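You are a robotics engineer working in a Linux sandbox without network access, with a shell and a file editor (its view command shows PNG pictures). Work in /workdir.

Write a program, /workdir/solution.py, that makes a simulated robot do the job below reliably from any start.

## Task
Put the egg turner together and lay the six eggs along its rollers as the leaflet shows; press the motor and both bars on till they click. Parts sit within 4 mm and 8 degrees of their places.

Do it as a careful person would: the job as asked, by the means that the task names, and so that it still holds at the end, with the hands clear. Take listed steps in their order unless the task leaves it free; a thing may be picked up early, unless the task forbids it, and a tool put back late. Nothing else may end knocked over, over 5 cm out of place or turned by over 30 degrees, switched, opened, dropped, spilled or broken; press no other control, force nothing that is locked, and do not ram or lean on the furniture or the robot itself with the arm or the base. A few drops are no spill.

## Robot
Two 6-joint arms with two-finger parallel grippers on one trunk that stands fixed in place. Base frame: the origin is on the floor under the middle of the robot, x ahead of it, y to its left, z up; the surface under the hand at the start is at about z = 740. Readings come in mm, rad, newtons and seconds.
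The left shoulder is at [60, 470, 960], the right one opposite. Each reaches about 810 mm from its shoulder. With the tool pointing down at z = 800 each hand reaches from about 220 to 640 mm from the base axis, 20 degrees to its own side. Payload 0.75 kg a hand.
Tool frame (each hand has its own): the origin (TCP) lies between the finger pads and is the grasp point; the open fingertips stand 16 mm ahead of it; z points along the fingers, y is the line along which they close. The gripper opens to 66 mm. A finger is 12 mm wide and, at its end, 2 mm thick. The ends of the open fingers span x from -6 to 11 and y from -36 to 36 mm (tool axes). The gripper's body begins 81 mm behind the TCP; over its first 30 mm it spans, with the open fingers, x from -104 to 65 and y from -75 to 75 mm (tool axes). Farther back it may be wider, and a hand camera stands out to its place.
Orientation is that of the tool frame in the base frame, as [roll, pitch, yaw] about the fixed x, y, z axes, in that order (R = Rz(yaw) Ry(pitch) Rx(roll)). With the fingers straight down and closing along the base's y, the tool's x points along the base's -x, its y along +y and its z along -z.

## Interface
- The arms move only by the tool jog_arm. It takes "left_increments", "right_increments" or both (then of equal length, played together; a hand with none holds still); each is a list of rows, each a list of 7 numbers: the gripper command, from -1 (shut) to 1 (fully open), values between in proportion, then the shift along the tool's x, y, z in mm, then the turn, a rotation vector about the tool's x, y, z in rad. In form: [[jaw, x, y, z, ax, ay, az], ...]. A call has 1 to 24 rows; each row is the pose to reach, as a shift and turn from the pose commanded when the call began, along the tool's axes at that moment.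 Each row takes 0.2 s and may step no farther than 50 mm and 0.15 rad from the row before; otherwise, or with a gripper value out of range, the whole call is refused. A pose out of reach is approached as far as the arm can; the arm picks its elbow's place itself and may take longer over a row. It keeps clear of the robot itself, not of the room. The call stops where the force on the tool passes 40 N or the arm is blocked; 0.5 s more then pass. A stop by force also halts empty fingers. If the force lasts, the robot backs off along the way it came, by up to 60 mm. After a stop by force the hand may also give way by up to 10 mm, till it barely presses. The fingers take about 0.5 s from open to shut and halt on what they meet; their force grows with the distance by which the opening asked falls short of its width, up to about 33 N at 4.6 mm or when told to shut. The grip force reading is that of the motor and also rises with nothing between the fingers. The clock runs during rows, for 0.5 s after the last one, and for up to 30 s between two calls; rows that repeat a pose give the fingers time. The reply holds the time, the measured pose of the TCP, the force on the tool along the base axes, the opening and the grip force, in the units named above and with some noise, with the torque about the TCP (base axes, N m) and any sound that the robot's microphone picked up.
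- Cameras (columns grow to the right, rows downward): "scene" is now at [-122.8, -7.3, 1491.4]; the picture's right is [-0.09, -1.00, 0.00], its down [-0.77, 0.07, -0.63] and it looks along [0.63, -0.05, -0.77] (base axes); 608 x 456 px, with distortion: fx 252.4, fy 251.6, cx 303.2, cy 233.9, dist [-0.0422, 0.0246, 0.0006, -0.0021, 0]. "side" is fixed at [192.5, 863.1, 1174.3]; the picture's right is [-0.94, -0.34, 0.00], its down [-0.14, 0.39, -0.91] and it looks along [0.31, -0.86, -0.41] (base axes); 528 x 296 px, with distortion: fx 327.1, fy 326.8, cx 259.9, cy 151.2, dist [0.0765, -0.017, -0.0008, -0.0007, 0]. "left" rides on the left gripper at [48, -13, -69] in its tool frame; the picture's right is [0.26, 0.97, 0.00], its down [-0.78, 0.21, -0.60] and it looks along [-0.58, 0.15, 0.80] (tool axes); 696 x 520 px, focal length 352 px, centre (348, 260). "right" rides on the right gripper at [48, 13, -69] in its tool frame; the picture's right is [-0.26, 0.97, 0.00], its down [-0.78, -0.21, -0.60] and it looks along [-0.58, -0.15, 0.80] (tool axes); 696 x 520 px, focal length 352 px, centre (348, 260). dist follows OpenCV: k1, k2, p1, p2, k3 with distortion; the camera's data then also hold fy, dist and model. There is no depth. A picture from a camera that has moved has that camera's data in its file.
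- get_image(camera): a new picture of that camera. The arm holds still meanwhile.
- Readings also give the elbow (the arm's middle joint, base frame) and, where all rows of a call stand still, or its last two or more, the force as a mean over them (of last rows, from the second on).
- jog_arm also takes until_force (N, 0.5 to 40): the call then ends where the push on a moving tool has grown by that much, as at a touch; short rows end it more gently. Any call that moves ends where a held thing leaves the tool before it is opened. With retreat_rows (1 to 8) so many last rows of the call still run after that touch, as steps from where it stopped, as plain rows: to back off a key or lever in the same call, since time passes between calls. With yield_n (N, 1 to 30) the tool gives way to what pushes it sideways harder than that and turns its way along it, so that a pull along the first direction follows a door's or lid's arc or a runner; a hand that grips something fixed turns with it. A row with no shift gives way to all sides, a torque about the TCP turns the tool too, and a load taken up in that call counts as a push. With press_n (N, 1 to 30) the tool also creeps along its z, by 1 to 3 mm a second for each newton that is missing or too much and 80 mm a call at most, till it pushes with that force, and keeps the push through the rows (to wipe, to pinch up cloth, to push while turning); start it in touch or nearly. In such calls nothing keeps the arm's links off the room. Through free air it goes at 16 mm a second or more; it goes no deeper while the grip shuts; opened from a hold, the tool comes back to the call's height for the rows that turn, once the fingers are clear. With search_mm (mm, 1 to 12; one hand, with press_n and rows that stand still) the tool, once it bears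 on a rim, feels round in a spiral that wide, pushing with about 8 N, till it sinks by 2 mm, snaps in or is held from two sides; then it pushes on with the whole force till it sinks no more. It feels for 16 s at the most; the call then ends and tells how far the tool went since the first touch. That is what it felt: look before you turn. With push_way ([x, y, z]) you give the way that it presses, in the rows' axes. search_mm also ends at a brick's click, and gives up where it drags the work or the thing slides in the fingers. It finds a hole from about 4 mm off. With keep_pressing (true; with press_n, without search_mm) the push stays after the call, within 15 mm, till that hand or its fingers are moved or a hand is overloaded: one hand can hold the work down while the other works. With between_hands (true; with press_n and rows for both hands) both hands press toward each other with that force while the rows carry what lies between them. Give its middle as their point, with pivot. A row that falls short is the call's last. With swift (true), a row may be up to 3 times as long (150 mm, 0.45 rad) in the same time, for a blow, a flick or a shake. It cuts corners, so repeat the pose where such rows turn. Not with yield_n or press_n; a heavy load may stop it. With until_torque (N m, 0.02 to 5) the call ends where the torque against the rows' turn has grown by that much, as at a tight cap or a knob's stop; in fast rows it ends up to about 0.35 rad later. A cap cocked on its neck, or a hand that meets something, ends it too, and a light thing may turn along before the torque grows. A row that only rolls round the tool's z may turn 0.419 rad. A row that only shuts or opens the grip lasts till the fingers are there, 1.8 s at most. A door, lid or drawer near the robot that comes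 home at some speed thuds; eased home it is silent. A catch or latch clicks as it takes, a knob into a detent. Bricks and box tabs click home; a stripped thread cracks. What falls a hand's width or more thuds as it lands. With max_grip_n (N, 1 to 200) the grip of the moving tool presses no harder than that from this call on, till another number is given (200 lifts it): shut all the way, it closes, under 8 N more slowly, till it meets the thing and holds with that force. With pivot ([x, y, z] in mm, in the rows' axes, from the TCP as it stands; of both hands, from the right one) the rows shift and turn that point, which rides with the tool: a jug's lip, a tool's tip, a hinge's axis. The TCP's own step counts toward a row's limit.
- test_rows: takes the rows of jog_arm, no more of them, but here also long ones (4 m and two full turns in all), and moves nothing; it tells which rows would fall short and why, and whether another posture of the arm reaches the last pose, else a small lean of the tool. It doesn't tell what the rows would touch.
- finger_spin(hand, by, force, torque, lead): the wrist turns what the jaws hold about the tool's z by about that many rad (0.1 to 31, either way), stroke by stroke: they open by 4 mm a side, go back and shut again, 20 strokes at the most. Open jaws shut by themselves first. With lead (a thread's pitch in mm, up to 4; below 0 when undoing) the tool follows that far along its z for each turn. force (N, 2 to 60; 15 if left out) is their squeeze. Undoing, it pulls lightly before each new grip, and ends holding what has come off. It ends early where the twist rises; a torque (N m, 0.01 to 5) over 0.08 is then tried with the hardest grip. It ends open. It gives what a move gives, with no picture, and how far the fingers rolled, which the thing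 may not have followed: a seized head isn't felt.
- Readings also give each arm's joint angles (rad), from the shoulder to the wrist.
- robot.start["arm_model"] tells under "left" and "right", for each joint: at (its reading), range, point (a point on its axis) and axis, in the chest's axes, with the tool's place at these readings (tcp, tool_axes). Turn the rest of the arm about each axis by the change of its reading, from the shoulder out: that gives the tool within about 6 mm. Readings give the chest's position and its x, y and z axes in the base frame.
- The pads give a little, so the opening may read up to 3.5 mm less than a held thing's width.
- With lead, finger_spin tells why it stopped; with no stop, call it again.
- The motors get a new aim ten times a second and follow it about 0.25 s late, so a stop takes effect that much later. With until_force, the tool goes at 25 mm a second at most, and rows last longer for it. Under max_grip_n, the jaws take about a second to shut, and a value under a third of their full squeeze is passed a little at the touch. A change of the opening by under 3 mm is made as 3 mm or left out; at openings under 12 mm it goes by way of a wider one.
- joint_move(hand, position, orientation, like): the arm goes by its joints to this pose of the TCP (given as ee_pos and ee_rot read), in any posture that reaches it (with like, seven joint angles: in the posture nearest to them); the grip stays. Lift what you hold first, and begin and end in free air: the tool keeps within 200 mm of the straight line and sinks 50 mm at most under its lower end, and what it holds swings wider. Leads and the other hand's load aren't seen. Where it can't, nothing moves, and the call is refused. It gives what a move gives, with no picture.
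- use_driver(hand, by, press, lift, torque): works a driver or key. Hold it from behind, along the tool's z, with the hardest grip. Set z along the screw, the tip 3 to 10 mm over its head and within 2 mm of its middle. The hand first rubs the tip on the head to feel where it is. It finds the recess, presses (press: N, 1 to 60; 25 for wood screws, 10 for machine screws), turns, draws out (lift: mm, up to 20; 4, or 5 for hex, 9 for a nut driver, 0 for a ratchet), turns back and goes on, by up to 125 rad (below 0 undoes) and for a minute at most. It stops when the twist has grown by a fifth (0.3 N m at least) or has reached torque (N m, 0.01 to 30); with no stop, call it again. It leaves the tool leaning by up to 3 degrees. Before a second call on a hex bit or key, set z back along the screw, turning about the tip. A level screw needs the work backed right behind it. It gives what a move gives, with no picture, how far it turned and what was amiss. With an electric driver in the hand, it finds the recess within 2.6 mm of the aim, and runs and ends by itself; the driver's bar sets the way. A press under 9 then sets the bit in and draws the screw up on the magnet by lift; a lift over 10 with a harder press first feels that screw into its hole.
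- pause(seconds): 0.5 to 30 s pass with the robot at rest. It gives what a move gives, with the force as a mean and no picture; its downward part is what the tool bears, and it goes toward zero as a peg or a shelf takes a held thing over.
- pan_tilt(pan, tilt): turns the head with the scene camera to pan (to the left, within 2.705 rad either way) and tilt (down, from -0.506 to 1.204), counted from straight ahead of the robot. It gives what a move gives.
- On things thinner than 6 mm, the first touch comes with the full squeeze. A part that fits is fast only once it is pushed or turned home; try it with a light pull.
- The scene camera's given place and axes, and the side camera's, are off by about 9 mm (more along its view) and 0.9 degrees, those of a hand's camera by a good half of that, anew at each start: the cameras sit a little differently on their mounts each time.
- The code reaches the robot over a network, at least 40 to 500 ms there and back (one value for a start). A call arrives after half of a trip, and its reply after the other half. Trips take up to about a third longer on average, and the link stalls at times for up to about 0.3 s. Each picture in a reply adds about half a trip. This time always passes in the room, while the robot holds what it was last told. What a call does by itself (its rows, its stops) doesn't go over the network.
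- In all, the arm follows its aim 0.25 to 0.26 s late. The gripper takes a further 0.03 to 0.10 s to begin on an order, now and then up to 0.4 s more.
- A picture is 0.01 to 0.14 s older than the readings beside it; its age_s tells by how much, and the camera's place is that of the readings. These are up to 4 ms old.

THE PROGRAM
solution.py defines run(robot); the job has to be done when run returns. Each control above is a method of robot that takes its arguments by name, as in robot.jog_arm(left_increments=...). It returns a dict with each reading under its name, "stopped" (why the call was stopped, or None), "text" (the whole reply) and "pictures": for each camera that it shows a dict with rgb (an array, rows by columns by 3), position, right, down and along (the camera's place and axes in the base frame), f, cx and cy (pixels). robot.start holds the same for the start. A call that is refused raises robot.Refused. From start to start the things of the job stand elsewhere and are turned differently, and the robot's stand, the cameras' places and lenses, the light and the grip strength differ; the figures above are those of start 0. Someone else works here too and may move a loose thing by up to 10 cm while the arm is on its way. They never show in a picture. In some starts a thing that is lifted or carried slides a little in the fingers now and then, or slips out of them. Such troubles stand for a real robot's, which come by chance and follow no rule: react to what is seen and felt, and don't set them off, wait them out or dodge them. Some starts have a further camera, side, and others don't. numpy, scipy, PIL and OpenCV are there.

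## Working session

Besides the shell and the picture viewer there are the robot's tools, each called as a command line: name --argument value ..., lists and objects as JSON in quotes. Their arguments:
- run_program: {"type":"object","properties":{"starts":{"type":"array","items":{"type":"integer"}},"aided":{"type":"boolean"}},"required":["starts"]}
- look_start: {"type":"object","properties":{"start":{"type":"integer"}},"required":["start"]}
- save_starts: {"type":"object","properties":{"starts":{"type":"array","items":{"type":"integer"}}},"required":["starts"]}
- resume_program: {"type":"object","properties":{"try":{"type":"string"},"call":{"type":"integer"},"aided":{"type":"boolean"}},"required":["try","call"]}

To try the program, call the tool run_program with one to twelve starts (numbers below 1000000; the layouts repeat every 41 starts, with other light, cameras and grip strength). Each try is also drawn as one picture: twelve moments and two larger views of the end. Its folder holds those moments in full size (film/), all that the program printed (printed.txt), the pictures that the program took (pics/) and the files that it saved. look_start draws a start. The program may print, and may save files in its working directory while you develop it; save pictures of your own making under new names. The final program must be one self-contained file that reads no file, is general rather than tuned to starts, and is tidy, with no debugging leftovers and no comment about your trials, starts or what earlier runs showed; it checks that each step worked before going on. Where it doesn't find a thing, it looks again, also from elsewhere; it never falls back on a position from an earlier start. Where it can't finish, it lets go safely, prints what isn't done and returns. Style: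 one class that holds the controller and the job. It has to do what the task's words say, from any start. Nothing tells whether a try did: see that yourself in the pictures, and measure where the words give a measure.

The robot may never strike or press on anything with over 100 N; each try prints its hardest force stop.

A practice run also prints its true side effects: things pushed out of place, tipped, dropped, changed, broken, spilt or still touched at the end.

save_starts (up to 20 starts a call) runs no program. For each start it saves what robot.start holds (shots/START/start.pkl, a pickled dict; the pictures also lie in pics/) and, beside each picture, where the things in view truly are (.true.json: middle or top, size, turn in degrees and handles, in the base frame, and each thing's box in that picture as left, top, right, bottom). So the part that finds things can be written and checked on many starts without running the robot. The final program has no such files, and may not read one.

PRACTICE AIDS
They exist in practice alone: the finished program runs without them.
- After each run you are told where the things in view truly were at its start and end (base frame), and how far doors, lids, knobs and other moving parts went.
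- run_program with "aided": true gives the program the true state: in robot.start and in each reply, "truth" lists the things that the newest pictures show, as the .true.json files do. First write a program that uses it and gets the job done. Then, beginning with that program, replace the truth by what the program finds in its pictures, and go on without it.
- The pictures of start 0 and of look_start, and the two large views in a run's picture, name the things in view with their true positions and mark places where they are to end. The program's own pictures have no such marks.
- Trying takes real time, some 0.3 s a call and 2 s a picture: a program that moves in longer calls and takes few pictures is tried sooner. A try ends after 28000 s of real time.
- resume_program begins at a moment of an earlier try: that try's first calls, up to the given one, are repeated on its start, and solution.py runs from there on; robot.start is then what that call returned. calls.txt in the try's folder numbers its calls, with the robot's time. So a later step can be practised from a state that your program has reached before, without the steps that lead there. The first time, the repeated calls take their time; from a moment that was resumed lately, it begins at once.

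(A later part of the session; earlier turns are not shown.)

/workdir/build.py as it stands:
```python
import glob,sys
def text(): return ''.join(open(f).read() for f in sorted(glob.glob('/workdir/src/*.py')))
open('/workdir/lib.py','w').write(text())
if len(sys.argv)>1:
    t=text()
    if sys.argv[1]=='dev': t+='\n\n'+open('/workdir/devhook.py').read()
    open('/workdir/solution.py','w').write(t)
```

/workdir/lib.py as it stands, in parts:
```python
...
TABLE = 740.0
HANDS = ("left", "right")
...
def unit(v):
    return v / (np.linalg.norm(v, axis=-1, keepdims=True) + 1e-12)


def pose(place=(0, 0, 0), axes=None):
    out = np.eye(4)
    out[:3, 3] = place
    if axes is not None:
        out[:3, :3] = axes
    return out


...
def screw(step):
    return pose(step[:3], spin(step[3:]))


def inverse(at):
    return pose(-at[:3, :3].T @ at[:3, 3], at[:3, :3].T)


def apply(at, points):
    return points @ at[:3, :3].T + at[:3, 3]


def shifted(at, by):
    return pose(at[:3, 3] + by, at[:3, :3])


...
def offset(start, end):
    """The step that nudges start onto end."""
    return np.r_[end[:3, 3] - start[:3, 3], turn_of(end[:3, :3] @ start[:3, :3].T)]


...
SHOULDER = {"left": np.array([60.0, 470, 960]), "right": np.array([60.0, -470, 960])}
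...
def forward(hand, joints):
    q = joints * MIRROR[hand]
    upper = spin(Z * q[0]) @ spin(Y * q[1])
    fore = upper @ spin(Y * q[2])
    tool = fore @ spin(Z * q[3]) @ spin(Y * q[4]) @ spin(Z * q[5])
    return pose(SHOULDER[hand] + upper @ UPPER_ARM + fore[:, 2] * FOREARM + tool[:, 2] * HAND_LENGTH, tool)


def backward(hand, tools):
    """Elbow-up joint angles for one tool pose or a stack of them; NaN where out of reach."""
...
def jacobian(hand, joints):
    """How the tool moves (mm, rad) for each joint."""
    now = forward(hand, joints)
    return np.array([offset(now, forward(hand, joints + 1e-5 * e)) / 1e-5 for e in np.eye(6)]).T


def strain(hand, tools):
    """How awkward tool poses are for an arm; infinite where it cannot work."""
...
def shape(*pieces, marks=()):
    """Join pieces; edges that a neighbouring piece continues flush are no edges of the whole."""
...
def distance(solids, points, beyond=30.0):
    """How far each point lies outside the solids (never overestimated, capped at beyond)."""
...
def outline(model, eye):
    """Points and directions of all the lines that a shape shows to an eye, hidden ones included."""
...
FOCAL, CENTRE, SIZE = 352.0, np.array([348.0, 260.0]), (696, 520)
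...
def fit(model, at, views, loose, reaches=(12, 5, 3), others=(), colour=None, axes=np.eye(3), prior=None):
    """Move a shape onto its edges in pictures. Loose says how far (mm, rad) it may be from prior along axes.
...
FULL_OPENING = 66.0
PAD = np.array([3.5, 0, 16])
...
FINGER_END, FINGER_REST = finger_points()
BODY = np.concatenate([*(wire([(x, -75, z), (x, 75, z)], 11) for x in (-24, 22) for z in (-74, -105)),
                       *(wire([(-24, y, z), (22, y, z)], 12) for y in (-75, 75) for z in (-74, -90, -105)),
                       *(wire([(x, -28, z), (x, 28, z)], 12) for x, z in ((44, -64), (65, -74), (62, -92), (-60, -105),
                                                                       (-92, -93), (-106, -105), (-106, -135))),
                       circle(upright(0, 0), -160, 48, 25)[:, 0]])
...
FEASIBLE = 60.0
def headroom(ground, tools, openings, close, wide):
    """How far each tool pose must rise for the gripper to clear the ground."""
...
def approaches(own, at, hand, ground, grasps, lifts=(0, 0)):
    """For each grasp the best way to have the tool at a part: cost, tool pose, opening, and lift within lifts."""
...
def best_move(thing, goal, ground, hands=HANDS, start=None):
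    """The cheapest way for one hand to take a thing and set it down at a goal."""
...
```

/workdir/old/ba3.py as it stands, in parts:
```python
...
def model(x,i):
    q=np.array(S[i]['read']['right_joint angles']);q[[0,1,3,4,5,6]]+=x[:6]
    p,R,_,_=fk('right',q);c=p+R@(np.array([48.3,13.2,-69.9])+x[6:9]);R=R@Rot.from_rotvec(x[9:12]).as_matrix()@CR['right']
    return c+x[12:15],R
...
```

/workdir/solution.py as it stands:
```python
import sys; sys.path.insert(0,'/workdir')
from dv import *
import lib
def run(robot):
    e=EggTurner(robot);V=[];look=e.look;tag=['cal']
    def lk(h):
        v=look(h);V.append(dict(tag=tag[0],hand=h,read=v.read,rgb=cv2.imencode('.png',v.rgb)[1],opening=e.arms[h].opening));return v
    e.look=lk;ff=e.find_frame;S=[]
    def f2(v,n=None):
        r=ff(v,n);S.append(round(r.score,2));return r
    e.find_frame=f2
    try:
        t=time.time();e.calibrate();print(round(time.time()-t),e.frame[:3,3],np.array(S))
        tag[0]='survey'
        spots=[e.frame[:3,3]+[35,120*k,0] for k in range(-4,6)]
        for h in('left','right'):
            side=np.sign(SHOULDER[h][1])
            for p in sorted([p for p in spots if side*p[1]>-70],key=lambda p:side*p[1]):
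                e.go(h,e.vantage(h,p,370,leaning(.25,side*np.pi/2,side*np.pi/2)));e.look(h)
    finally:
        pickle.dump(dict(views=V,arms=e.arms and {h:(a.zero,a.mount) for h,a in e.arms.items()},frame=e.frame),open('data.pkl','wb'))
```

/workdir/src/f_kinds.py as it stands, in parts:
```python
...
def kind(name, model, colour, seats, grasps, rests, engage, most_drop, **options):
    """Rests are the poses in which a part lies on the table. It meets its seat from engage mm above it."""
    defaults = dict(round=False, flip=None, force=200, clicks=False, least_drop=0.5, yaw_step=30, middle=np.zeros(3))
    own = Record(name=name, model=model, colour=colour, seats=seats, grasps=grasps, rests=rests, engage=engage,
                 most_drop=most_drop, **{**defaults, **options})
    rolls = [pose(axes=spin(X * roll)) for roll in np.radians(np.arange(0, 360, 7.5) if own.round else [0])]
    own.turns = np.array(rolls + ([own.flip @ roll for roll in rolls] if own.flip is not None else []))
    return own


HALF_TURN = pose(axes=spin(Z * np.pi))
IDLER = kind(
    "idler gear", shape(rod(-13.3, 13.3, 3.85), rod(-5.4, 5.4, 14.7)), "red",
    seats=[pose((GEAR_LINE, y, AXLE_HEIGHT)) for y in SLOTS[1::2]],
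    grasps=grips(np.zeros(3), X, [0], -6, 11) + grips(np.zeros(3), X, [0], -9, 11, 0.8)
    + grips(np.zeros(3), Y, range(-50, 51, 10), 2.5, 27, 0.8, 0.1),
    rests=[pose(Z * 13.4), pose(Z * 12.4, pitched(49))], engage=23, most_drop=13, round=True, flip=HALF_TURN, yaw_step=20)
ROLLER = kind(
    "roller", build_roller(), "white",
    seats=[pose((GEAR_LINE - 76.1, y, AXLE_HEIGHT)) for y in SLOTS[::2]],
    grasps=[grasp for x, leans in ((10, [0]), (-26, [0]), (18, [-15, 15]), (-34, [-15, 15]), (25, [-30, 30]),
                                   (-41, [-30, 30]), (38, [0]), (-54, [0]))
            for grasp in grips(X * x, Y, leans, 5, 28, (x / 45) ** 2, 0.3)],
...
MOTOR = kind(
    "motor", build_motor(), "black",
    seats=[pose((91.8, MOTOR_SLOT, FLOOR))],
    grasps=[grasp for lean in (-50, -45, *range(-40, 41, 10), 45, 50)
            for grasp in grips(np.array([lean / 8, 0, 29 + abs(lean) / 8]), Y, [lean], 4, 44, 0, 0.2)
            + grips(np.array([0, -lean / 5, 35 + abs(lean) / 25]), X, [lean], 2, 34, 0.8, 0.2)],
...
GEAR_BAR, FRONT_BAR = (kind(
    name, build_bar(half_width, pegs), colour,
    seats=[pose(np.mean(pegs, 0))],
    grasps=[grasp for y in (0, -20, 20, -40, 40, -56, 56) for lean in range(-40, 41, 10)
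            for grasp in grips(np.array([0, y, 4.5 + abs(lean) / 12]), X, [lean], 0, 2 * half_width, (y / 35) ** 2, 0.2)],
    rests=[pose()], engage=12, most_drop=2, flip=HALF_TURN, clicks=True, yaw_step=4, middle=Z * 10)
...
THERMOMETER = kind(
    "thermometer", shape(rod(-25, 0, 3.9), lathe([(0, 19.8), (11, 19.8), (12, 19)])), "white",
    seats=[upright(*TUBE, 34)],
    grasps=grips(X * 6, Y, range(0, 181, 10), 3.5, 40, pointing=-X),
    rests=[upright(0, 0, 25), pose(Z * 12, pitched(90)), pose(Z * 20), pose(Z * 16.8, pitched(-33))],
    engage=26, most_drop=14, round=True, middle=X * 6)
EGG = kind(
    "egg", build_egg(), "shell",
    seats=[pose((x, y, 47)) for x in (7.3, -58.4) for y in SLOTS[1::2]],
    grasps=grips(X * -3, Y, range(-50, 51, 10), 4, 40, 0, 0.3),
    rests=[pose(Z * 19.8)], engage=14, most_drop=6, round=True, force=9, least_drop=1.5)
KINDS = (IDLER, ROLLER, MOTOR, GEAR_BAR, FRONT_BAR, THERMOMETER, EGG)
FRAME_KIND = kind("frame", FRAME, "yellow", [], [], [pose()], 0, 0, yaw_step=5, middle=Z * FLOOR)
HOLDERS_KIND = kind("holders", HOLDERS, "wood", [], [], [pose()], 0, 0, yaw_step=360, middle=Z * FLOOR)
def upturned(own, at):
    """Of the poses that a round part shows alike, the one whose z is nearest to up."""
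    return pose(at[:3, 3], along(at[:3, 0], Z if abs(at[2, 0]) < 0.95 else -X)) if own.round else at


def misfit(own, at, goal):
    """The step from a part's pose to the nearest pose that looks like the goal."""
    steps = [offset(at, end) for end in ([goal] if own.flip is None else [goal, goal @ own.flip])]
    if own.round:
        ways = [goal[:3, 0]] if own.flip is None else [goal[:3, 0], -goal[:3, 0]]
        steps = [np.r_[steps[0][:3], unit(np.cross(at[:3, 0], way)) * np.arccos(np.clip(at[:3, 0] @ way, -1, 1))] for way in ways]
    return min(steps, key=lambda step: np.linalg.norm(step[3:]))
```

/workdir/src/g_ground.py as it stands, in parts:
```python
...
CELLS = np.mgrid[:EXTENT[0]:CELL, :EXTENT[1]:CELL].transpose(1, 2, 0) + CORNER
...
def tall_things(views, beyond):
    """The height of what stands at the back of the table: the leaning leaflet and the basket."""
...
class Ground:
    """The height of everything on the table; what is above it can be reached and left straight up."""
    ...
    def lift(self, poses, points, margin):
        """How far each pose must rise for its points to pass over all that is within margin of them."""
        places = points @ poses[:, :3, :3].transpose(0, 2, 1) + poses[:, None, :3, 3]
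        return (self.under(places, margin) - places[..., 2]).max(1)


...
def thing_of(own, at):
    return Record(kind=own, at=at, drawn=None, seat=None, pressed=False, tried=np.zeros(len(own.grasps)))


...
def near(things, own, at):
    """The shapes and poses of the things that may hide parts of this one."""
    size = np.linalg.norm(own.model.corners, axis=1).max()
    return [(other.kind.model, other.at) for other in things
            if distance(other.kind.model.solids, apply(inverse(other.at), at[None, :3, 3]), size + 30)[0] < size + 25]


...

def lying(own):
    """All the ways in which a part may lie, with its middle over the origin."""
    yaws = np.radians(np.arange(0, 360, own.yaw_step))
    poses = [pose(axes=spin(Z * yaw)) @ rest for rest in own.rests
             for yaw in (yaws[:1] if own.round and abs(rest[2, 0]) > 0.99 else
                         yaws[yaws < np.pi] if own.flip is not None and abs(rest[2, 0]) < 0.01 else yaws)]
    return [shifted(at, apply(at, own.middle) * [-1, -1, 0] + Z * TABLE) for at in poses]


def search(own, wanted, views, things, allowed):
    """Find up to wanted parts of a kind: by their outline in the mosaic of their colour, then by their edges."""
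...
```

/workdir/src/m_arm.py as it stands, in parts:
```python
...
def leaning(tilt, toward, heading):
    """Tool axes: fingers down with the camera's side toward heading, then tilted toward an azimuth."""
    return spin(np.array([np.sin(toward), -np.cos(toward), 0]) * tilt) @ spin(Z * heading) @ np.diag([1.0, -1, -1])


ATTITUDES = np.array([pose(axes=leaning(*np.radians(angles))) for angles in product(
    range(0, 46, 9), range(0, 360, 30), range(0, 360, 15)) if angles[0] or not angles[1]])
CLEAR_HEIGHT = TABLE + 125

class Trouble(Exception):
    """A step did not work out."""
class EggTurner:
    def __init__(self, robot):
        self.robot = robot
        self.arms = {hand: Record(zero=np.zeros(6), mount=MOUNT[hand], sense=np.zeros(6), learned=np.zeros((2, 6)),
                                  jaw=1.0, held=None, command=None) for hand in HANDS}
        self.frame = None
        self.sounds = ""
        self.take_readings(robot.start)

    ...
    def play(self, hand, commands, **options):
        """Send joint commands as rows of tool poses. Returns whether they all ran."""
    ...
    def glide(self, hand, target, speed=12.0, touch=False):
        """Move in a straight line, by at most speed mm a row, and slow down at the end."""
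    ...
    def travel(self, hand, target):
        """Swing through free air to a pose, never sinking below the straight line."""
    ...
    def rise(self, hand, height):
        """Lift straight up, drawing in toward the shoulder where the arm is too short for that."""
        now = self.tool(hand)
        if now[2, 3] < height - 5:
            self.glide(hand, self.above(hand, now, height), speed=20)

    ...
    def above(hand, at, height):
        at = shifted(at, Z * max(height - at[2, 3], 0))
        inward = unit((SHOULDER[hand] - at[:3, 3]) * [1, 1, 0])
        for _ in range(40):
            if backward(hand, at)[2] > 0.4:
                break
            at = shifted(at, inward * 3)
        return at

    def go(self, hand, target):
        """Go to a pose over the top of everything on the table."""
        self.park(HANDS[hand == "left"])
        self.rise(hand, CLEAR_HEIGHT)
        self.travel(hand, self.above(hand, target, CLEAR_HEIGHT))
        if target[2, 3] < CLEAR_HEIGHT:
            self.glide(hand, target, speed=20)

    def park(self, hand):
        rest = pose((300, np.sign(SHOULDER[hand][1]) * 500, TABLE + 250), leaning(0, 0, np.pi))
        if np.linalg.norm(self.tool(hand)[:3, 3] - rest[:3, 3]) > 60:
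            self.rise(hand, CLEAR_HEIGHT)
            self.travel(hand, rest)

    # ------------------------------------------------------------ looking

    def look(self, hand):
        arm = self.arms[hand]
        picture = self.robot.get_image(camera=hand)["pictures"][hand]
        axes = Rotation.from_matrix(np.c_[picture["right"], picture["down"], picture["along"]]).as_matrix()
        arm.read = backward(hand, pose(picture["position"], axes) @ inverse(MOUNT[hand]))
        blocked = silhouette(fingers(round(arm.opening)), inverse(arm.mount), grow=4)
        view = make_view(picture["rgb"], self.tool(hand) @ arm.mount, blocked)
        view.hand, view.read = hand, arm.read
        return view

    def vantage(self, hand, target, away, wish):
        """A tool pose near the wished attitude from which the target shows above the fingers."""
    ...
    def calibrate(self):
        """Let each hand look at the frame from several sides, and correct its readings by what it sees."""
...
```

```bash
cd /workdir && python - <<'E'
p='src/m_arm.py';s=open(p).read()
a=s.index("    def go(self, hand, target):");b=s.index("    # ------------------------------------------------------------ looking")
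s=s[:a]+'''    def ground(self, *without):
        without = [*without, *(arm.held.thing for arm in self.arms.values() if arm.held)]
        return Ground(self.tall, [thing for thing in self.things if all(thing is not other for other in without)])

    def bulk(self, hand):
        """Points on the gripper and on what it holds, in the tool's axes."""
        arm = self.arms[hand]
        finger = np.r_[FINGER_END[::3], FINGER_REST] + Y * arm.opening / 2
        load = [apply(arm.held.at, arm.held.thing.kind.skin)] if arm.held else []
        return np.concatenate([BODY, finger, finger * [1, -1, 1], *load])

    def swing(self, hand, target, height):
        """Go to a pose at no less than a height on the way, and over the top of all that is known."""
        arm = self.arms[hand]
        target = self.above(hand, target, 0)
        poses = np.array([forward(hand, q) for q in np.linspace(arm.read + arm.zero, backward(hand, target), 50)])
        height = max(height, (poses[:, 2, 3] + self.ground().lift(poses, self.bulk(hand), 8)).max() + 8)
        self.rise(hand, height)
        self.travel(hand, self.above(hand, target, height))
        if target[2, 3] < height - 1:
            self.glide(hand, target, speed=20)

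    def go(self, hand, target):
        self.park(HANDS[hand == "left"])
        self.swing(hand, target, CLEAR_HEIGHT)

    def park(self, hand):
        rest = pose((300, np.sign(SHOULDER[hand][1]) * 500, TABLE + 250), leaning(0, 0, np.pi))
        if np.linalg.norm(self.tool(hand)[:3, 3] - rest[:3, 3]) > 60:
            self.swing(hand, rest, CLEAR_HEIGHT)

    def line_up(self, hand, target, points, tolerance):
        """Come down toward a pose in short stages, till points on the tool rest close enough to their plumb lines."""
        for attempt in range(10):
            height = (4.5, 3, 1.5, 0)[attempt % 4]
            if attempt and height == 4.5:
                self.glide(hand, shifted(target, Z * 10))
            self.glide(hand, shifted(target, Z * height))
            misses = (apply(self.tool(hand), points) - apply(target, points))[:, :2]
            if np.linalg.norm(misses, axis=1).max() < tolerance * (1 + attempt / 8):
                break

    def lower(self, hand, target):
        """Go straight down to a pose. Returns how far the tool stays above it."""
        self.glide(hand, target, speed=5, touch=True)
        if 0.7 < self.tool(hand)[2, 3] - target[2, 3] < 3:
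            self.glide(hand, shifted(target, Z * (target[2, 3] - self.tool(hand)[2, 3])), touch=True)
        return self.tool(hand)[2, 3] - target[2, 3]

    def set_jaws(self, hand, opening, force=200):
        arm = self.arms[hand]
        arm.jaw = float(2 * min(opening, FULL_OPENING) / FULL_OPENING - 1)
        self.play(hand, [arm.command], max_grip_n=force)

'''+s[b:]
s=s.replace('''        self.frame = None
        self.sounds''','''        self.frame = None
        self.things, self.tall = [], np.zeros(CELLS.shape[:2], np.float32)
        self.sounds''')
s=s.replace('''        view.hand, view.read = hand, arm.read
''','''        view.hand, view.read = hand, arm.read
        if arm.held:
            arm.held.thing.at = self.tool(hand) @ arm.held.at
''')
s=s.replace('''        inward = unit((SHOULDER[hand] - at[:3, 3]) * [1, 1, 0])
        for _ in range(40):''','''        inward = unit((SHOULDER[hand] - at[:3, 3]) * [1, 1, 0])
        for _ in range(60):''')
open(p,'w').write(s)
p='src/f_kinds.py';s=open(p).read()
s=s.replace('''    return own


HALF_TURN''','''    points = outline(model, Z * 1e4)[0]
    own.skin = np.r_[points[::len(points) // 150 + 1], model.corners[::len(model.corners) // 100 + 1]]
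    return own


HALF_TURN''')
open(p,'w').write(s)
p='src/g_ground.py';s=open(p).read()
s=s.replace('''def lying(own):''','''def refit(own, at, views, others, slack, turns, axes=np.eye(3)):
    """Fit a thing that lies within about slack mm, and turns rad about the axes, of a pose."""
    away = np.linalg.norm(views[-1].camera[:3, 3] - apply(at, own.middle))
    reach = int(np.clip(1.5 * np.max(slack) * FOCAL / away, 6, 30))
    loose = (*np.broadcast_to(slack, 3), *turns)
    rough = fit(own.model, at, views[-1:], loose, (reach, reach // 2), others, own.colour, axes)
    tries = ((at, (reach, reach // 2 + 1, 4, 3)), (at, (5, 3, 3)), (rough.at, (6, 3, 3)))
    return max((fit(own.model, start, views, loose, reaches, others, axes=axes, prior=at) for start, reaches in tries),
               key=lambda result: result.score)


def lying(own):''')
open(p,'w').write(s)
E
cat > src/n_job.py <<'E'

    # ------------------------------------------------------------ keeping track of things

    def others(self, thing):
        return near([other for other in self.things if other is not thing], thing.kind, thing.at)

    def set_frame(self, at):
        """Move the frame, and all that is seated in it."""
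        frame = self.things[0]
        change = at @ inverse(frame.at)
        for thing in self.things:
            if thing.seat is not None:
                thing.at = change @ thing.at
        frame.at = self.frame = at

    def survey(self):
        """Look down on the whole table and find every part that is not yet seated."""
        views = []
        spots = [self.frame[:3, 3] + [35, 120 * k, 0] for k in range(-4, 6)]
        for hand in HANDS:
            side = np.sign(SHOULDER[hand][1])
            self.set_jaws(hand, FULL_OPENING)
            for spot in sorted((spot for spot in spots if side * spot[1] > -70), key=lambda spot: side * spot[1]):
                self.go(hand, self.vantage(hand, spot, 370, leaning(0.25, side * np.pi / 2, side * np.pi / 2)))
                views.append(self.look(hand))
        x, y = self.frame[:2, 3]
        self.tall = tall_things(views, x + 170)
        allowed = (self.tall == 0) & (CELLS[..., 0] > x - 240) & (np.abs(CELLS[..., 1] - y) < 680)
        self.things = [thing_of(FRAME_KIND, self.frame)]
        self.things += search(HOLDERS_KIND, 1, views, self.things, allowed)
        for own in (GEAR_BAR, FRONT_BAR, ROLLER, EGG, IDLER, MOTOR, THERMOMETER):
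            self.things += search(own, len(own.seats), views, self.things, allowed)

    def see_frame(self, view):
        result = refit(FRAME_KIND, self.frame, [view], self.others(self.things[0]), 5, (0.01, 0.01, 0.02))
        if result.score > 0.6 and result.count > 60:
            self.set_frame(result.at)
        return result.score > 0.6

    def see_part(self, thing, views, slack):
        own = thing.kind
        turns = (0.01, 0.12, 0.15) if own.round else (0.01, 0.01, 0.1)
        result = refit(own, thing.at, views, self.others(thing), slack, turns, upturned(own, thing.at)[:3, :3])
        if result.score > 0.6 and result.count > 20:
            thing.at = upturned(own, result.at)
        return result.score > 0.6 and result.count > 20

    def see_around(self, thing, view):
        """Bring what lies round a part up to date."""
        def within(other, reach):
            return distance(other.kind.model.solids, apply(inverse(other.at), apply(thing.at, thing.kind.skin[::9])), reach).min() < reach

        frame, holders = self.things[:2]
        if within(frame, 50):
            self.see_frame(view)
        if within(holders, 50):
            result = refit(HOLDERS_KIND, holders.at, [view], self.others(holders), 4, (0.001, 0.001, 0.002))
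            if result.score > 0.6 and result.count > 60:
                holders.at = result.at
        for other in self.things[2:]:
            if other is not thing and other.seat is None and within(other, 35):
                self.see_part(other, [view], 4)

    def see_held(self, hand, view):
        held, tool = self.arms[hand].held, self.tool(hand)
        result = refit(held.thing.kind, held.thing.at, [view], (), (3, 0.5, 3), (0.02, 0.1, 0.02), tool[:3, :3])
        if result.score > 0.5:
            held.thing.at, held.at = result.at, inverse(tool) @ result.at

    # ------------------------------------------------------------ taking and setting down

    def pick(self, move):
        hand, thing, own, arm = move.hand, move.thing, move.thing.kind, self.arms[move.hand]
        self.set_jaws(hand, FULL_OPENING)
        hover = move.pick.tool @ pose(Z * -55)
        self.go(hand, shifted(hover, Z * max(headroom(self.ground(), hover[None], FULL_OPENING, 8, 8)[0] + 20, 0)))
        views = [self.look(hand)]
        if not self.see_part(thing, views, 6):
            raise Trouble(f"the {own.name} is not where it was")
        self.see_around(thing, views[0])
        move = best_move(thing, move.goal, self.ground(thing), [hand])
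        if move.cost > FEASIBLE:
            raise Trouble(f"the {own.name} cannot be taken")
        thing.tried[move.grasp] += 1
        grip = inverse(thing.at) @ move.pick.tool
        clear = max(headroom(self.ground(), move.pick.tool[None], gap, 4, 4)[0] for gap in (0, 20, 40))
        self.swing(hand, shifted(move.pick.tool, Z * (clear + 9)), 0)
        views.append(self.look(hand))
        if not self.see_part(thing, views, 2):
            raise Trouble(f"the {own.name} is not where it was")
        tool = thing.at @ grip
        self.set_jaws(hand, move.pick.opening)
        self.line_up(hand, shifted(tool, Z * clear), PAD[None], 1.0)
        if self.lower(hand, tool) > 3:
            raise Trouble(f"the fingers met something beside the {own.name}")
        miss = offset(np.eye(4), inverse(tool) @ self.tool(hand)) * [1, 0, 1, 0, 1, 0]
        self.set_jaws(hand, 0, own.force)
        if not -4.5 < arm.opening - own.grasps[move.grasp].width < 2.5:
            raise Trouble(f"the {own.name} is not in the fingers")
        arm.held = Record(thing=thing, at=inverse(grip @ screw(miss)), width=arm.opening)
        thing.seat, thing.pressed = None, False
        self.glide(hand, self.above(hand, self.tool(hand), self.tool(hand)[2, 3] + own.engage + 15), speed=8)
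        return move

    def way_down(self, hand, goal):
        """How to have the tool so that what it holds is at a goal."""
        held = self.arms[hand].held
        own, grasp = held.thing.kind, Record(at=inverse(held.at), width=held.width)
        way = approaches(own, goal, hand, self.ground(), [grasp], (own.least_drop, own.most_drop))[0]
        if way.cost > FEASIBLE:
            raise Trouble(f"the {own.name} cannot be set down as it is held")
        return way

    def place(self, move):
        hand, thing, own, arm = move.hand, move.thing, move.thing.kind, self.arms[move.hand]
        seat = inverse(self.frame) @ move.goal
        self.go(hand, shifted(self.way_down(hand, move.goal).tool, Z * (own.engage + 35)))
        view = self.look(hand)
        self.see_held(hand, view)
        if not self.see_frame(view):
            raise Trouble("the frame is not where it was")
        way = self.way_down(hand, self.frame @ seat)
        seat = inverse(self.frame) @ way.tool @ arm.held.at
        self.swing(hand, shifted(way.tool, Z * (own.engage + 9)), 0)
        view = self.look(hand)
        self.see_held(hand, view)
        if not self.see_frame(view):
            raise Trouble("the frame is not where it was")
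        tool = self.frame @ seat @ inverse(arm.held.at)
        self.line_up(hand, shifted(tool, Z * (own.engage + 1)), apply(arm.held.at, own.skin), 0.7)
        self.lower(hand, shifted(tool, Z * way.lift))
        self.set_jaws(hand, way.opening)
        arm.held, thing.at = None, upturned(own, self.frame @ seat)
        self.glide(hand, self.above(hand, self.tool(hand), tool[2, 3] + 60), speed=8)
        self.set_jaws(hand, FULL_OPENING)
        view = self.look(hand)
        self.see_frame(view)
        self.see_part(thing, [view], 4)
        for k, seat in enumerate(own.seats):
            step = misfit(own, thing.at, self.frame @ seat)
            if np.linalg.norm(step[:2]) < 3 and abs(step[2]) < (12 if own.clicks else 3) and np.linalg.norm(step[3:]) < 0.12:
                thing.seat = k

    def press(self, thing):
        """Push a part home with the shut fingertips till it clicks."""
        own = thing.kind
        spot = apply(thing.at, Z * own.model.corners[:, 2].max())
        tools = ATTITUDES.copy()
        tools[:, :3, 3] = spot - tools[:, :3, :3] @ PAD
        blocked = 10 * np.maximum(headroom(self.ground(), tools, 0, 2, 8) - 4, 0)
        costs = [strain(hand, tools) + (np.arccos(-tools[:, 2, 2]) / 0.4) ** 2 + blocked for hand in HANDS]
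        side, k = np.unravel_index(np.argmin(costs), np.shape(costs))
        hand, arm = HANDS[side], self.arms[HANDS[side]]
        self.swing(hand, shifted(tools[k], Z * 35), 0) if np.linalg.norm(self.tool(hand)[:3, 3] - spot) < 120 else self.go(hand, shifted(tools[k], Z * 35))
        view = self.look(hand)
        self.see_frame(view)
        self.see_part(thing, [view], 3)
        tool = shifted(tools[k], apply(thing.at, Z * own.model.corners[:, 2].max()) - spot)
        self.set_jaws(hand, 0)
        self.glide(hand, shifted(tool, Z * 8))
        self.glide(hand, tool, speed=3, touch=True)
        start, rates = arm.command, jacobian(hand, arm.read + arm.zero)[2]
        self.sounds = ""
        for force in (6, 12, 18, 24, 30, 36):
            ran = self.play(hand, [start - rates * force / STIFFNESS] * 2)
            thing.pressed = "click" in self.sounds
            if not ran:
                break
        self.play(hand, [start])
        self.glide(hand, self.above(hand, tool, tool[2, 3] + 50), speed=8)
        self.set_jaws(hand, FULL_OPENING)
        view = self.look(hand)
        self.see_frame(view)
        self.see_part(thing, [view], 4)

    # ------------------------------------------------------------ the job

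    def fit_parts(self, own):
        for _ in range(3 * len(own.seats)):
            mine = [thing for thing in self.things if thing.kind is own]
            if sum(thing.seat is not None for thing in mine) == len(own.seats):
                break
            move = plan(own, self.things, self.frame, self.things[1].at, self.tall)
            self.place(self.pick(move))
            if own.clicks:
                self.press(move.thing)

    def work(self):
        self.calibrate()
        self.survey()
        for own in KINDS:
            self.fit_parts(own)
        for hand in HANDS:
            self.park(hand)
E
cat > src/z_run.py <<'E'


def run(robot):
    EggTurner(robot).work()
E
sed -i 's/^CLEAR_HEIGHT = TABLE + 125/CLEAR_HEIGHT = TABLE + 125\nSTIFFNESS = np.array([300e3, 250e3, 250e3, 80e3, 80e3, 80e3])  # N mm a rad/' src/m_arm.py
cat > devhook.py <<'E'
# ---- dev hook
import os, pickle, time, traceback, copy
np.set_printoptions(precision=1, suppress=True, linewidth=200)
_ALL = {k.name: k for k in (*KINDS, FRAME_KIND, HOLDERS_KIND)}
_L = dict(calls=0, views=[], fits=[], t=0, log=open('log.txt', 'w'), depth=0)
def _log(*a): print('  ' * _L['depth'] + ' '.join(map(str, a)), file=_L['log'], flush=True)
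class _Robot:
    def __init__(s, r): s.r = r; s.start = r.start; s.Refused = r.Refused
    def __getattr__(s, n):
        f = getattr(s.r, n)
        def g(**k):
            _L['calls'] += 1
            rep = f(**k); _L['t'] = rep.get('t', _L['t'])
            if n != 'get_image':
                h = 'left' if 'left_increments' in k or k.get('hand') == 'left' else 'right'
                lines = [l for l in rep['text'].split('\n') if not l.startswith(('t:', 'left_', 'right_', 'chest', 'head'))]
                _log('#%d' % _L['calls'], n, h[0], len(k.get(h + '_increments', ())), 'F', np.array(rep.get(h + '_mean force', rep[h + '_ft_force'])), 'w', rep[h + '_grip_width'], rep[h + '_grasp_force'], rep['stopped'] or '', ' | '.join(lines)[:300])
            return rep
        return g
def _things(e): return [dict(kind=t.kind.name, **{k: copy.deepcopy(v) for k, v in vars(t).items() if k not in ('kind', 'drawn')}) for t in e.things]
def _dump(e, name):
    st = {k: v for k, v in vars(e).items() if k not in ('robot', 'things', 'arms')}
    pickle.dump(dict(st=st, things=_things(e), arms={h: {k: v for k, v in vars(a).items() if k != 'held'} for h, a in e.arms.items()}, calls=_L['calls']), open(name, 'wb'))
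def _restore(e, name):
    d = pickle.load(open(name, 'rb')); vars(e).update(d['st']); _L['calls'] = d['calls']
    e.things = []
    for t in d['things']:
        n = thing_of(_ALL[t['kind']], t['at']); vars(n).update({k: v for k, v in t.items() if k != 'kind' and not (k == 'tried' and len(v) != len(n.tried))}); e.things.append(n)
    for h, a in d['arms'].items(): vars(e.arms[h]).update(a)
def _short(x):
    if isinstance(x, np.ndarray) and x.shape == (4, 4): return '<%s t%d>' % (x[:3, 3], np.degrees(np.arccos(np.clip(-x[2, 2], -1, 1))))
    if isinstance(x, np.ndarray): return str(x) if x.size < 8 else 'arr'
    if isinstance(x, Record):
        if hasattr(x, 'grasp'): return 'move(%s %s %s g%d c%.1f pick%.1f o%.0f place%.1f l%.1f)' % (x.hand, _short(x.thing), x.goal[:3, 3], x.grasp, x.cost, x.pick.cost, x.pick.opening, x.place.cost, x.place.lift)
        if hasattr(x, 'kind'): return '%s%s' % (x.kind.name, x.at[:3, 3])
        if hasattr(x, 'rgb'): return 'V%d' % x.n
        if hasattr(x, 'name'): return x.name
        if hasattr(x, 'tool'): return 'way(%s c%.1f o%.0f l%.1f)' % (_short(x.tool), x.cost, x.opening, x.lift)
        return 'rec'
    if isinstance(x, (list, tuple)): return '[' + ','.join(map(_short, x)) + ']'
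    return '%.2f' % x if isinstance(x, float) else str(x)
def _trace(name):
    f = getattr(EggTurner, name)
    def g(s, *a, **k):
        _log(name, *map(_short, a), '(t=%.0f)' % _L['t'] if _L['depth'] < 2 else '')
        _L['depth'] += 1
        try:
            r = f(s, *a, **k)
            if name in ('glide', 'travel'): d = offset(a[1], s.tool(a[0])); _log('miss', d[:3], d[3:] * 1000)
            elif r is not None: _log('->', _short(r))
            return r
        except Trouble as t:
            _log('!!', t); raise
        finally: _L['depth'] -= 1
    setattr(EggTurner, name, g)
for _n, _f in list(vars(EggTurner).items()):
    if callable(_f) and not isinstance(_f, staticmethod) and _n not in ('__init__', 'take_readings', 'tool', 'play', 'follow', 'ground', 'bulk', 'others', 'look', 'vantage', 'solve_arms', 'calibrate_mount', 'park', 'rise', 'set_frame', 'swing', 'go'): _trace(_n)
_look = EggTurner.look
def _look2(s, hand):
    v = _look(s, hand); v.n = len(_L['views']); a = s.arms[hand]
    _L['views'].append(dict(hand=hand, camera=v.camera, mount=a.mount, opening=a.opening, rgb=cv2.imencode('.png', v.rgb)[1], things=_things(s), read=v.read, call=_L['calls'], held=a.held and a.held.thing.kind.name))
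    _log('look V%d' % v.n); return v
EggTurner.look = _look2
_refit = refit
def refit(own, at, views, others, *a, **k):
    r = _refit(own, at, views, others, *a, **k); d = offset(at, r.at)
    names = {id(x.model): n for n, x in _ALL.items()}
    _L['fits'].append(dict(kind=own.name, start=at, at=r.at, views=[v.n for v in views], score=r.score, count=r.count, args=a, others=[(names[id(m)], p) for m, p in others]))
    _log('refit F%d' % (len(_L['fits']) - 1), own.name, 'V%d' % views[-1].n, 's%.2f n%d' % (r.score, r.count), d[:3], np.degrees(d[3:])); return r
refit.__wrapped__ = _refit
_plan = plan
def plan(own, things, *a):
    e = _L['e']; _dump(e, 'state%d.pkl' % _L['calls'])
    m = _plan(own, things, *a); _log('PLAN at call', _L['calls'], own.name, _short(m)); return m
def run(robot):
    e = _L['e'] = EggTurner(_Robot(robot)); t0 = time.process_time()
    try:
        if os.path.exists('/workdir/resume.txt'):
            _restore(e, open('/workdir/resume.txt').read().strip()); e.calibrate = lambda: None
            _survey = e.survey; n = [0]
            def sv(*a, **k):
                n[0] += 1
                if n[0] > 1: return _survey(*a, **k)
            e.survey = sv
        e.work()
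    except Exception:
        _log(traceback.format_exc()); print(traceback.format_exc()[-600:])
    finally:
        print('calls', _L['calls'], 'views', len(_L['views']), 't', _L['t'], 'cpu %.0f' % (time.process_time() - t0))
        pickle.dump(dict(views=_L['views'], fits=_L['fits'], things=_things(e)), open('data.pkl', 'wb'))
E
python build.py dev && python -c "import lib"; df -h /workdir | tail -1; du -sh runs
```

```text
/dev/vda        252G  3.0G   79G   4% /
965M	runs
```

run_program --starts '[0]'

```text
start 0: the program ran to its end; ended at 280 s after 118 calls; force stops 0; side effects: et idler2 is still touched; picture: runs/012_start0/film.png
truly, at the start (base frame, mm): egg roller middle [443.0, 347.0, 768.0], turned -90.0 degrees; egg roller middle [443.0, 299.0, 768.0], turned -90.0 degrees; egg roller middle [443.0, 251.0, 768.0], turned -90.0 degrees; egg roller middle [443.0, 203.0, 768.0], turned -90.0 degrees; idler gear middle [647.0, 330.0, 753.0], turned 36.0 degrees; idler gear middle [549.0, 427.0, 753.0], turned 37.0 degrees; idler gear middle [603.0, 415.0, 753.0], turned -67.0 degrees; dial thermometer middle [387.0, -300.0, 758.0], turned 163.0 degrees; pullet egg middle [469.0, -204.0, 768.0], turned -90.0 degrees; pullet egg middle [634.0, -286.0, 760.0], turned 170.0 degrees; pullet egg middle [527.0, -336.0, 767.0], turned 108.0 degrees; pullet egg middle [689.0, -367.0, 760.0], turned 3.0 degrees; pullet egg middle [670.0, -171.0, 759.0], turned 152.0 degrees; pullet egg middle [533.0, -462.0, 760.0], turned -1.0 degrees; turner motor middle [337.0, -447.0, 761.0], turned 148.0 degrees; wide gear bar middle [306.0, 0.0, 747.0], turned -92.0 degrees
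truly, at the end (base frame, mm): egg roller middle [443.0, 347.0, 768.0], turned -90.0 degrees; egg roller middle [443.0, 299.0, 768.0], turned -90.0 degrees; egg roller middle [443.0, 251.0, 768.0], turned -90.0 degrees; egg roller middle [443.0, 203.0, 768.0], turned -90.0 degrees; idler gear middle [647.0, 330.0, 753.0], turned 36.0 degrees; idler gear middle [525.0, 15.0, 768.0], turned 90.0 degrees; idler gear middle [603.0, 415.0, 753.0], turned -67.0 degrees; dial thermometer middle [387.0, -300.0, 758.0], turned 163.0 degrees; pullet egg middle [469.0, -204.0, 768.0], turned -90.0 degrees; pullet egg middle [634.0, -286.0, 760.0], turned 170.0 degrees; pullet egg middle [527.0, -336.0, 767.0], turned 108.0 degrees; pullet egg middle [689.0, -367.0, 760.0], turned 3.0 degrees; pullet egg middle [670.0, -171.0, 759.0], turned 152.0 degrees; pullet egg middle [533.0, -462.0, 760.0], turned -1.0 degrees; turner motor middle [337.0, -447.0, 761.0], turned 148.0 degrees; wide gear bar middle [306.0, 0.0, 747.0], turned -92.0 degrees
 File "solution.py", line 1552, in run
    e.work()
    ~~~~~~^^
  File "solution.py", line 1515, in g
    r = f(s, *a, **k)
  File "solution.py", line 1459, in work
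    self.fit_parts(own)
    ~~~~~~~~~~~~~~^^^^^
  File "solution.py", line 1515, in g
    r = f(s, *a, **k)
  File "solution.py", line 1451, in fit_parts
    self.place(self.pick(move))
               ~~~~~~~~~^^^^^^
  File "solution.py", line 1515, in g
    r = f(s, *a, **k)
  File "solution.py", line 1366, in pick
    raise Trouble(f"the {own.name} is not in the fingers")
<run_path>.Trouble: the idler gear is not in the fingers

calls 118 views 32 t 279.6 cpu 28
```

```bash
cd /workdir && sed -n '/^PLAN/,$p' runs/012_start0/log.txt | cut -c1-220 | head -150; grep -m3 jog_arm runs/012_start0/log.txt
```

```text
      #3 jog_arm l 16 F [ 5.4 -1.   2. ] w 66.1 0.0  left joints allow a turn about the tool's z of: [3.316, -2.793]
      #4 jog_arm l 16 F [6.4 0.  1.3] w 66.1 0.0  left joints allow a turn about the tool's z of: [2.793, -3.142]
      #5 jog_arm r 17 F [-6.2 -5.8 -1.7] w 66.1 0.1  right joints allow a turn about the tool's z of: [3.491, -2.443]
```

```bash
cd /workdir && sed -i "s/if not l.startswith(('t:', 'left_', 'right_', 'chest', 'head'))/if not l.startswith(('t:', 'left', 'right', 'chest', 'head'))/" devhook.py; sed -n '/PLAN/,$p' runs/012_start0/log.txt | sed 's/ left joints.*//' | cut -c1-220 | head -150
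```

```text
    PLAN at call 66 idler gear move(left idler gear[555.8 423.5 752.9] [530.    9.8 768. ] g0 c1.1 pick0.0 o23 place1.1 l6.6)
    pick move(left idler gear[555.8 423.5 752.9] [530.    9.8 768. ] g0 c1.1 pick0.0 o23 place1.1 l6.6) 
      set_jaws left 66.00 
        #67 jog_arm l 1 F [ 1.1  0.4 -0.5] w 66.1 0.0 
      travel right <[ 300. -500.  990.] t0> 
        #68 jog_arm r 16 F [6.7 0.6 1.3] w 66.1 0.0  right joints allow a turn about the tool's z of: [3.665, -2.269]
        #69 jog_arm r 16 F [4.5 0.7 1.5] w 66.1 0.1  right joints allow a turn about the tool's z of: [3.142, -2.967]
        miss [-1.2  0.2 -0.4] [-1.6 -0.5 -0.4]
      travel left <[559.  425.1 865. ] t0> 
        #70 jog_arm l 15 F [-4.8 -0.4 -2.7] w 66.1 0.0 
        #71 jog_arm l 15 F [-5.9  0.3 -0.1] w 66.1 0.0 
        miss [0.8 1.4 0. ] [-0.2  0.2 -3.8]
      glide left <[559.  425.1 829.9] t0> 
        #72 jog_arm l 8 F [0.  0.7 1.5] w 66.1 0.1 
        miss [-0.5 -1.  -0.4] [ 0.7 -2.5 -1.3]
      look V25
      see_part idler gear[555.8 423.5 752.9] [V25] 6 
        refit F0 idler gear V25 s0.94 n99 [ 0.6 -0.1  3.8] [1.5 1.  1.4]
        -> True
      see_around idler gear[556.4 423.5 756.6] V25 
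        refit F1 holders V25 s0.92 n137 [-3.1 -0.1  0.5] [-0.  0.  0.]
        see_part idler gear[609.8 411.2 754.1] [V25] 4 
          refit F2 idler gear V25 s0.82 n71 [ 1.6  0.2 -0.5] [ 0.4 -1.2  1.2]
          -> True
      travel left <[559.7 424.9 797.4] t2> 
        #74 jog_arm l 5 F [-7.   0.6  0.8] w 66.1 0.0 
        miss [-1.4  0.1 -2.1] [1.2 6.4 1.1]
      look V26
      see_part idler gear[556.4 423.5 756.6] [V25,V26] 2 
        refit F3 idler gear V26 s0.78 n196 [ 0.5  0.1 -1.3] [-0.2 -0.2  0.1]
        -> True
      set_jaws left 23.40 
        #76 jog_arm l 1 F [-7.   1.   1.2] w 22.9 0.1 
      line_up left <[560.1 425.1 787.1] t1> [[ 3.5  0.  16. ]] 1.00 
        glide left <[560.1 425.1 791.6] t1> 
          #77 jog_arm l 4 F [ 1.5 -0.1  1.8] w 22.9 0.1 
          miss [ 2.9 -1.5  0.5] [-1.1 -8.4  0.4]
        glide left <[560.1 425.1 790.1] t1> 
          #78 jog_arm l 4 F [ 3.  -0.8  1.5] w 22.9 0.0 
          miss [-1.2 -0.3 -1.2] [-0.8  3.5  0.4]
        glide left <[560.1 425.1 788.6] t1> 
          #79 jog_arm l 3 F [-3.   0.   0.7] w 22.9 0.1 
          miss [-2.1  0.7 -0.9] [0.1 5.6 2.5]
        glide left <[560.1 425.1 787.1] t1> 
          #80 jog_arm l 3 F [-8.   1.1  1. ] w 22.9 0.1 
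          miss [-1.4  0.7 -1.3] [ 0.4  5.3 -4.4]
        glide left <[560.1 425.1 797.1] t1> 
          #81 jog_arm l 7 F [ 0.  -0.5 -2.7] w 22.9 0.0 
          miss [-2.5  0.8 -5. ] [ 2.  13.7 -5.3]
        glide left <[560.1 425.1 791.6] t1> 
          #82 jog_arm l 3 F [ 2.5 -0.2 -2.8] w 22.9 0.0 
          miss [0.2 0.4 1.1] [0.2 2.1 4.1]
      lower left <[560.1 425.1 777.3] t1> 
        glide left <[560.1 425.1 777.3] t1> 
          #83 jog_arm l 8 F [-0.7  0.2  2. ] w 22.9 0.0 
          miss [0.9 0.2 1.8] [-0.4 -7.1  2.5]
        glide left <[560.1 425.1 775.5] t1> 
          #84 jog_arm l 4 F [-0.4  0.   1.8] w 22.9 0.1 
          miss [ 2.2 -0.8  3.1] [ -0.7 -14.2  -0.2]
        -> 1.26
      set_jaws left 0 200 
        #85 jog_arm l 1 F [-2.2  0.7  2.8] w 9.9 32.8 
      glide left <[561.7 424.5 816.2] t1> 
        #86 jog_arm l 10 F [ 0.1  0.5 -3.7] w 9.9 33.4 
        miss [-2.8 -1.5 -1.9] [ 1.1  4.9 -5.8]
      -> move(left idler gear[556.9 423.6 755.4] [530.    9.8 768. ] g0 c1.1 pick0.0 o23 place1.1 l6.6)
    place move(left idler gear[556.9 423.6 755.4] [530.    9.8 768. ] g0 c1.1 pick0.0 o23 place1.1 l6.6) 
      way_down left <[530.    9.8 768. ] t180> 
        -> way(<[530.2  25.6 785.8] t29> c1.0 o22 l6.1)
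      glide left <[558.9 423.  865. ] t1> 
        #87 jog_arm l 9 F [ 0.2  0.7 -3.8] w 9.9 32.9 
        miss [-0.   0.1  0.7] [ 2.3 -1.5 -3.5]
      travel left <[530.2  25.6 865. ] t29> 
        #88 jog_arm l 16 F [-5.9  3.1  0.3] w 9.9 32.6 
        #89 jog_arm l 16 F [-9.3  8.6  0.1] w 9.9 32.7 
        miss [ 1.2  0.7 -0.2] [-0.8 -2.9  1.4]
      glide left <[530.2  25.6 843.8] t29> 
        #90 jog_arm l 7 F [-0.5  0.2  1.2] w 9.9 32.7 
        miss [-0.  -0.7 -0. ] [0.7 2.  0.7]
      look V27
      see_held left V27 
        refit F4 idler gear V27 s0.78 n54 [0.  0.7 0.5] [-0.1  1.4 -1. ]
      see_frame V27 
        refit F5 frame V27 s0.93 n475 [0.3 0.2 1.2] [-0.5 -0.1 -0. ]
        -> True
      way_down left <[530.2  10.1 769.2] t179> 
        -> way(<[529.7  25.4 786.5] t29> c1.0 o22 l6.9)
      travel left <[529.7  25.4 818.5] t29> 
        #92 jog_arm l 6 F [10.9 -8.  -2.6] w 9.9 32.9 
        miss [ 0.4  0.1 -0.7] [-2.3 -0.3  2.4]
      look V28
      see_held left V28 
        refit F6 idler gear V28 s0.85 n52 [-0.2  0.  -0.2] [ 0.3  0.8 -0.2]
      see_frame V28 
        refit F7 frame V28 s0.90 n298 [-0.2 -0.1 -0.3] [-0.2  0.   0. ]
        -> True
      line_up left <[529.4  25.5 810.1] t30> arr 0.70 
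        glide left <[529.4  25.5 814.6] t30> 
          #94 jog_arm l 4 F [10.9 -7.9 -1.7] w 9.9 32.8 
          miss [-0.5  0.1 -2.5] [ 4.6  3.6 -2.2]
        glide left <[529.4  25.5 813.1] t30> 
          #95 jog_arm l 2 F [10.5 -7.1 -2.6] w 9.9 33.3 
          miss [-0.  -0.2 -0.2] [ 2.8  0.8 -1.8]
      lower left <[529.4  25.5 793. ] t30> 
        glide left <[529.4  25.5 793. ] t30> 
          #96 jog_arm l 9 F [-2.8  3.   4.6] w 9.9 33.2 
          miss [-1.  -0.1 -0.7] [ 2.2 -1.6  3.3]
        -> -0.71
      set_jaws left 22.17 
        #97 jog_arm l 1 F [-0.7  2.1  4. ] w 21.8 0.0 
      glide left <[529.6  25.6 846.1] t30> 
        #98 jog_arm l 12 F [ 0.2 -0.1 -3.8] w 21.8 0.0 
        miss [-0.4  0.2  2.7] [-2.8 -1.8  2.2]
      set_jaws left 66.00 
        #99 jog_arm l 1 F [ 0.3 -0.  -2.8] w 65.8 0.1 
      look V29
      see_frame V29 
        refit F8 frame V29 s0.90 n583 [-0.  -0.3 -0.3] [ 0.2 -0.  -0. ]
        -> True
      see_part idler gear[530.   10.1 768.8] [V29] 4 
        refit F9 idler gear V29 s0.89 n88 [-0.6 -0.4  4.5] [ 0.   0.8 -1.1]
        -> True
    PLAN at call 100 idler gear move(right idler gear[529.5   9.7 773.3] [529.2 -46.3 769. ] g2 c2.7 pick1.5 o23 place0.5 l2.9)
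    pick move(right idler gear[529.5   9.7 773.3] [529.2 -46.3 769. ] g2 c2.7 pick1.5 o23 place0.5 l2.9) 
      set_jaws right 66.00 
        #101 jog_arm r 1 F [1.2 0.1 0. ] w 66.1 0.0  right joints allow a turn about the tool's z of: [3.142, -2.967]
      glide left <[529.9  25.2 865. ] t30> 
        #102 jog_arm l 6 F [ 3.4 -3.3 -2.2] w 65.8 0.0 
        miss [ 1.1 -0.8  2.3] [-2.1 -7.8  0. ]
      travel left <[300. 500. 990.] t0> 
        #103 jog_arm l 19 F [ 8.7 -4.  -0.5] w 65.8 0.1 
        #104 jog_arm l 18 F [ 5.9  0.1 -0.6] w 65.8 0.1 
        #105 jog_arm l 18 F [ 4.7  0.3 -0.4] w 65.8 0.1 
        miss [-0.7  0.  -1.5] [-2.1  3.4 -1.8]
      travel right <[528.8 -33.3 865. ] t30> 
        #106 jog_arm r 19 F [-5.8  0.1 -1.3] w 66.1 0.1  right joints allow a turn about the tool's z of: [2.443, -3.491]
        #107 jog_arm r 19 F [-7.5 -4.  -0.1] w 66.1 0.1  right joints allow a turn about the tool's z of: [1.396, -4.538]
        #108 jog_arm r 18 F [-9.6 -7.8 -0.2] w 66.1 0.1  right joints allow a turn about the tool's z of: [0.873, -5.061]
        miss [-0.9  0.8 -3.6] [-3.4  4.4 -0.1]
      glide right <[528.8 -33.3 840.8] t30> 
        #109 jog_arm r 7 F [-0.8 -0.8  1.8] w 66.1 0.1  right joints allow a turn about the tool's z of: [0.873, -5.061]
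        miss [ 0.1  1.5 -0.7] [ 0.2 -2.3  3.4]
      look V30
      see_part idler gear[529.5   9.7 773.3] [V30] 6 
        refit F10 idler gear V30 s0.88 n82 [ 0.6 -1.4  2. ] [-0.1 -3.4 -0.7]
        -> True
      see_around idler gear[530.1   8.3 775.3] V30 
        see_frame V30 
          refit F11 frame V30 s0.91 n591 [-0.3  0.5  0.6] [ 0.5 -0.1  0. ]
          -> True
```

```bash
cd /workdir && cat js1.py js2.py; ls runs/00[6-9]*/ ; head -c 2500 runs/009_start0/printed.txt
```

```text
from dv import *
def jac(h,q):
    T=forward(h,q);return np.array([offset(T,forward(h,q+e*1e-5))/1e-5 for e in np.eye(6)]).T
def rq(rd,h): return backward(h,pose(rd[h+'_ee_pos'],Rotation.from_euler('xyz',rd[h+'_ee_rot']).as_matrix()))
def grav(q):
    return np.array([1,np.sin(q[1]+.197),np.sin(q[1]+q[2]),np.sin(q[1]+q[2])*np.cos(q[4])+np.cos(q[1]+q[2])*np.sin(q[4])*np.cos(q[3])])
if __name__=='__main__':
 for st in(0,4):
    s,l=pickle.load(open(f'runs/006_start{st}/survey.pkl','rb'))
    for h in HANDS:
        A=[]
        for o in l:
            if o['hand']!=h:continue
            rd=o['read'];q=rq(rd,h);qc=backward(h,pose(*o['cmd']));J=jac(h,q);J[:3]/=1e3
            A.append((q,q-qc,J.T@np.r_[rd.get(h+'_mean force',rd[h+'_ft_force']),rd[h+'_ft_torque']]))
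        Q,E,T=map(np.array,zip(*A));Gv=np.array([grav(q) for q in Q]);print(st,h)
        for j in range(6):
            M=np.c_[T[:,j],Gv] if j in(1,2,4) else np.c_[T[:,j],Gv[:,0]]
            c=np.linalg.lstsq(M,E[:,j],rcond=None)[0];print('  ',j,'k %.1f'%(1/c[0]),c[1:]*1e3,'res %.1f of %.1f'%((E[:,j]-M@c).std()*1e3,E[:,j].std()*1e3),'tau range',np.percentile(T[:,j],[5,95]))
from js1 import *
import glob
np.set_printoptions(precision=1)
L=pickle.load(open(sorted(glob.glob('runs/*/log.pkl'))[-1],'rb'));h='right'
for t in('rest','step0','step1','step2','step4'):
    A=np.array([q for a,c,q,r in L if a==t]);E=np.array([q-c for a,c,q,r in L if a==t]);print(t)
    for j in range(6):
        if t=='rest' or j in(int(t[-1]),1,2,4):print('  ',j,(A[:,j]-A[0,j])*1e3,'err0 %.1f'%(E[0,j]*1e3))
for t in('slow3','slow8','slow20','dither','jiggle'):
    E=np.array([q-c for a,c,q,r in L if a==t]);P=np.array([offset(forward(h,c),forward(h,q))[:3] for a,c,q,r in L if a==t]);print(t,E.mean(0)*1e3,E.std(0)*1e3,P.std(0))
for a,c,q,r in L:
    if a[:4] in('down','pres'):print(a,(c-q)*1e3,forward(h,q)[:3,3],np.array(r.get('right_mean force',r['right_ft_force'])),r['right_ft_torque'])
runs/006_start0/:
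calls.txt
film
film.png
pics
printed.txt
solution.py
survey.pkl

runs/006_start4/:
calls.txt
film
film.png
pics
printed.txt
solution.py
survey.pkl

runs/007_start0/:
calls.txt
film
film.png
pics
printed.txt
solution.py

runs/008_start0/:
calls.txt
film
film.png
pics
printed.txt
solution.py

runs/009_start0/:
calls.txt
film
film.png
log.pkl
pics
printed.txt
solution.py
Traceback (most recent call last):
  File "solution.py", line 7, in run
    try:run2(robot)
        ~~~~^^^^^^^
  File "solution.py", line 37, in run2
    z=forward(h,log[-1][2])[2,3];qr=play(line(backward(h,shifted(forward(h,S.q),(0,0,-4))),3),'down')
                                    ~~~~^^^^^^^^^^^^^^^^^^^^^^^^^^^^^^^^^^^^^^^^^^^^^^^^^^^^^^^^^^^^^
  File "solution.py", line 15, in play
    r=robot.jog_arm(right_increments=np.round(rows,6).tolist(),**k);S.q=Q[-1].copy();log.append((tag,S.q,rq(r,h),{a:b for a,b in r.items() if a!='pictures'}))
Refused: row 1 steps farther than a row can; nothing moved
```

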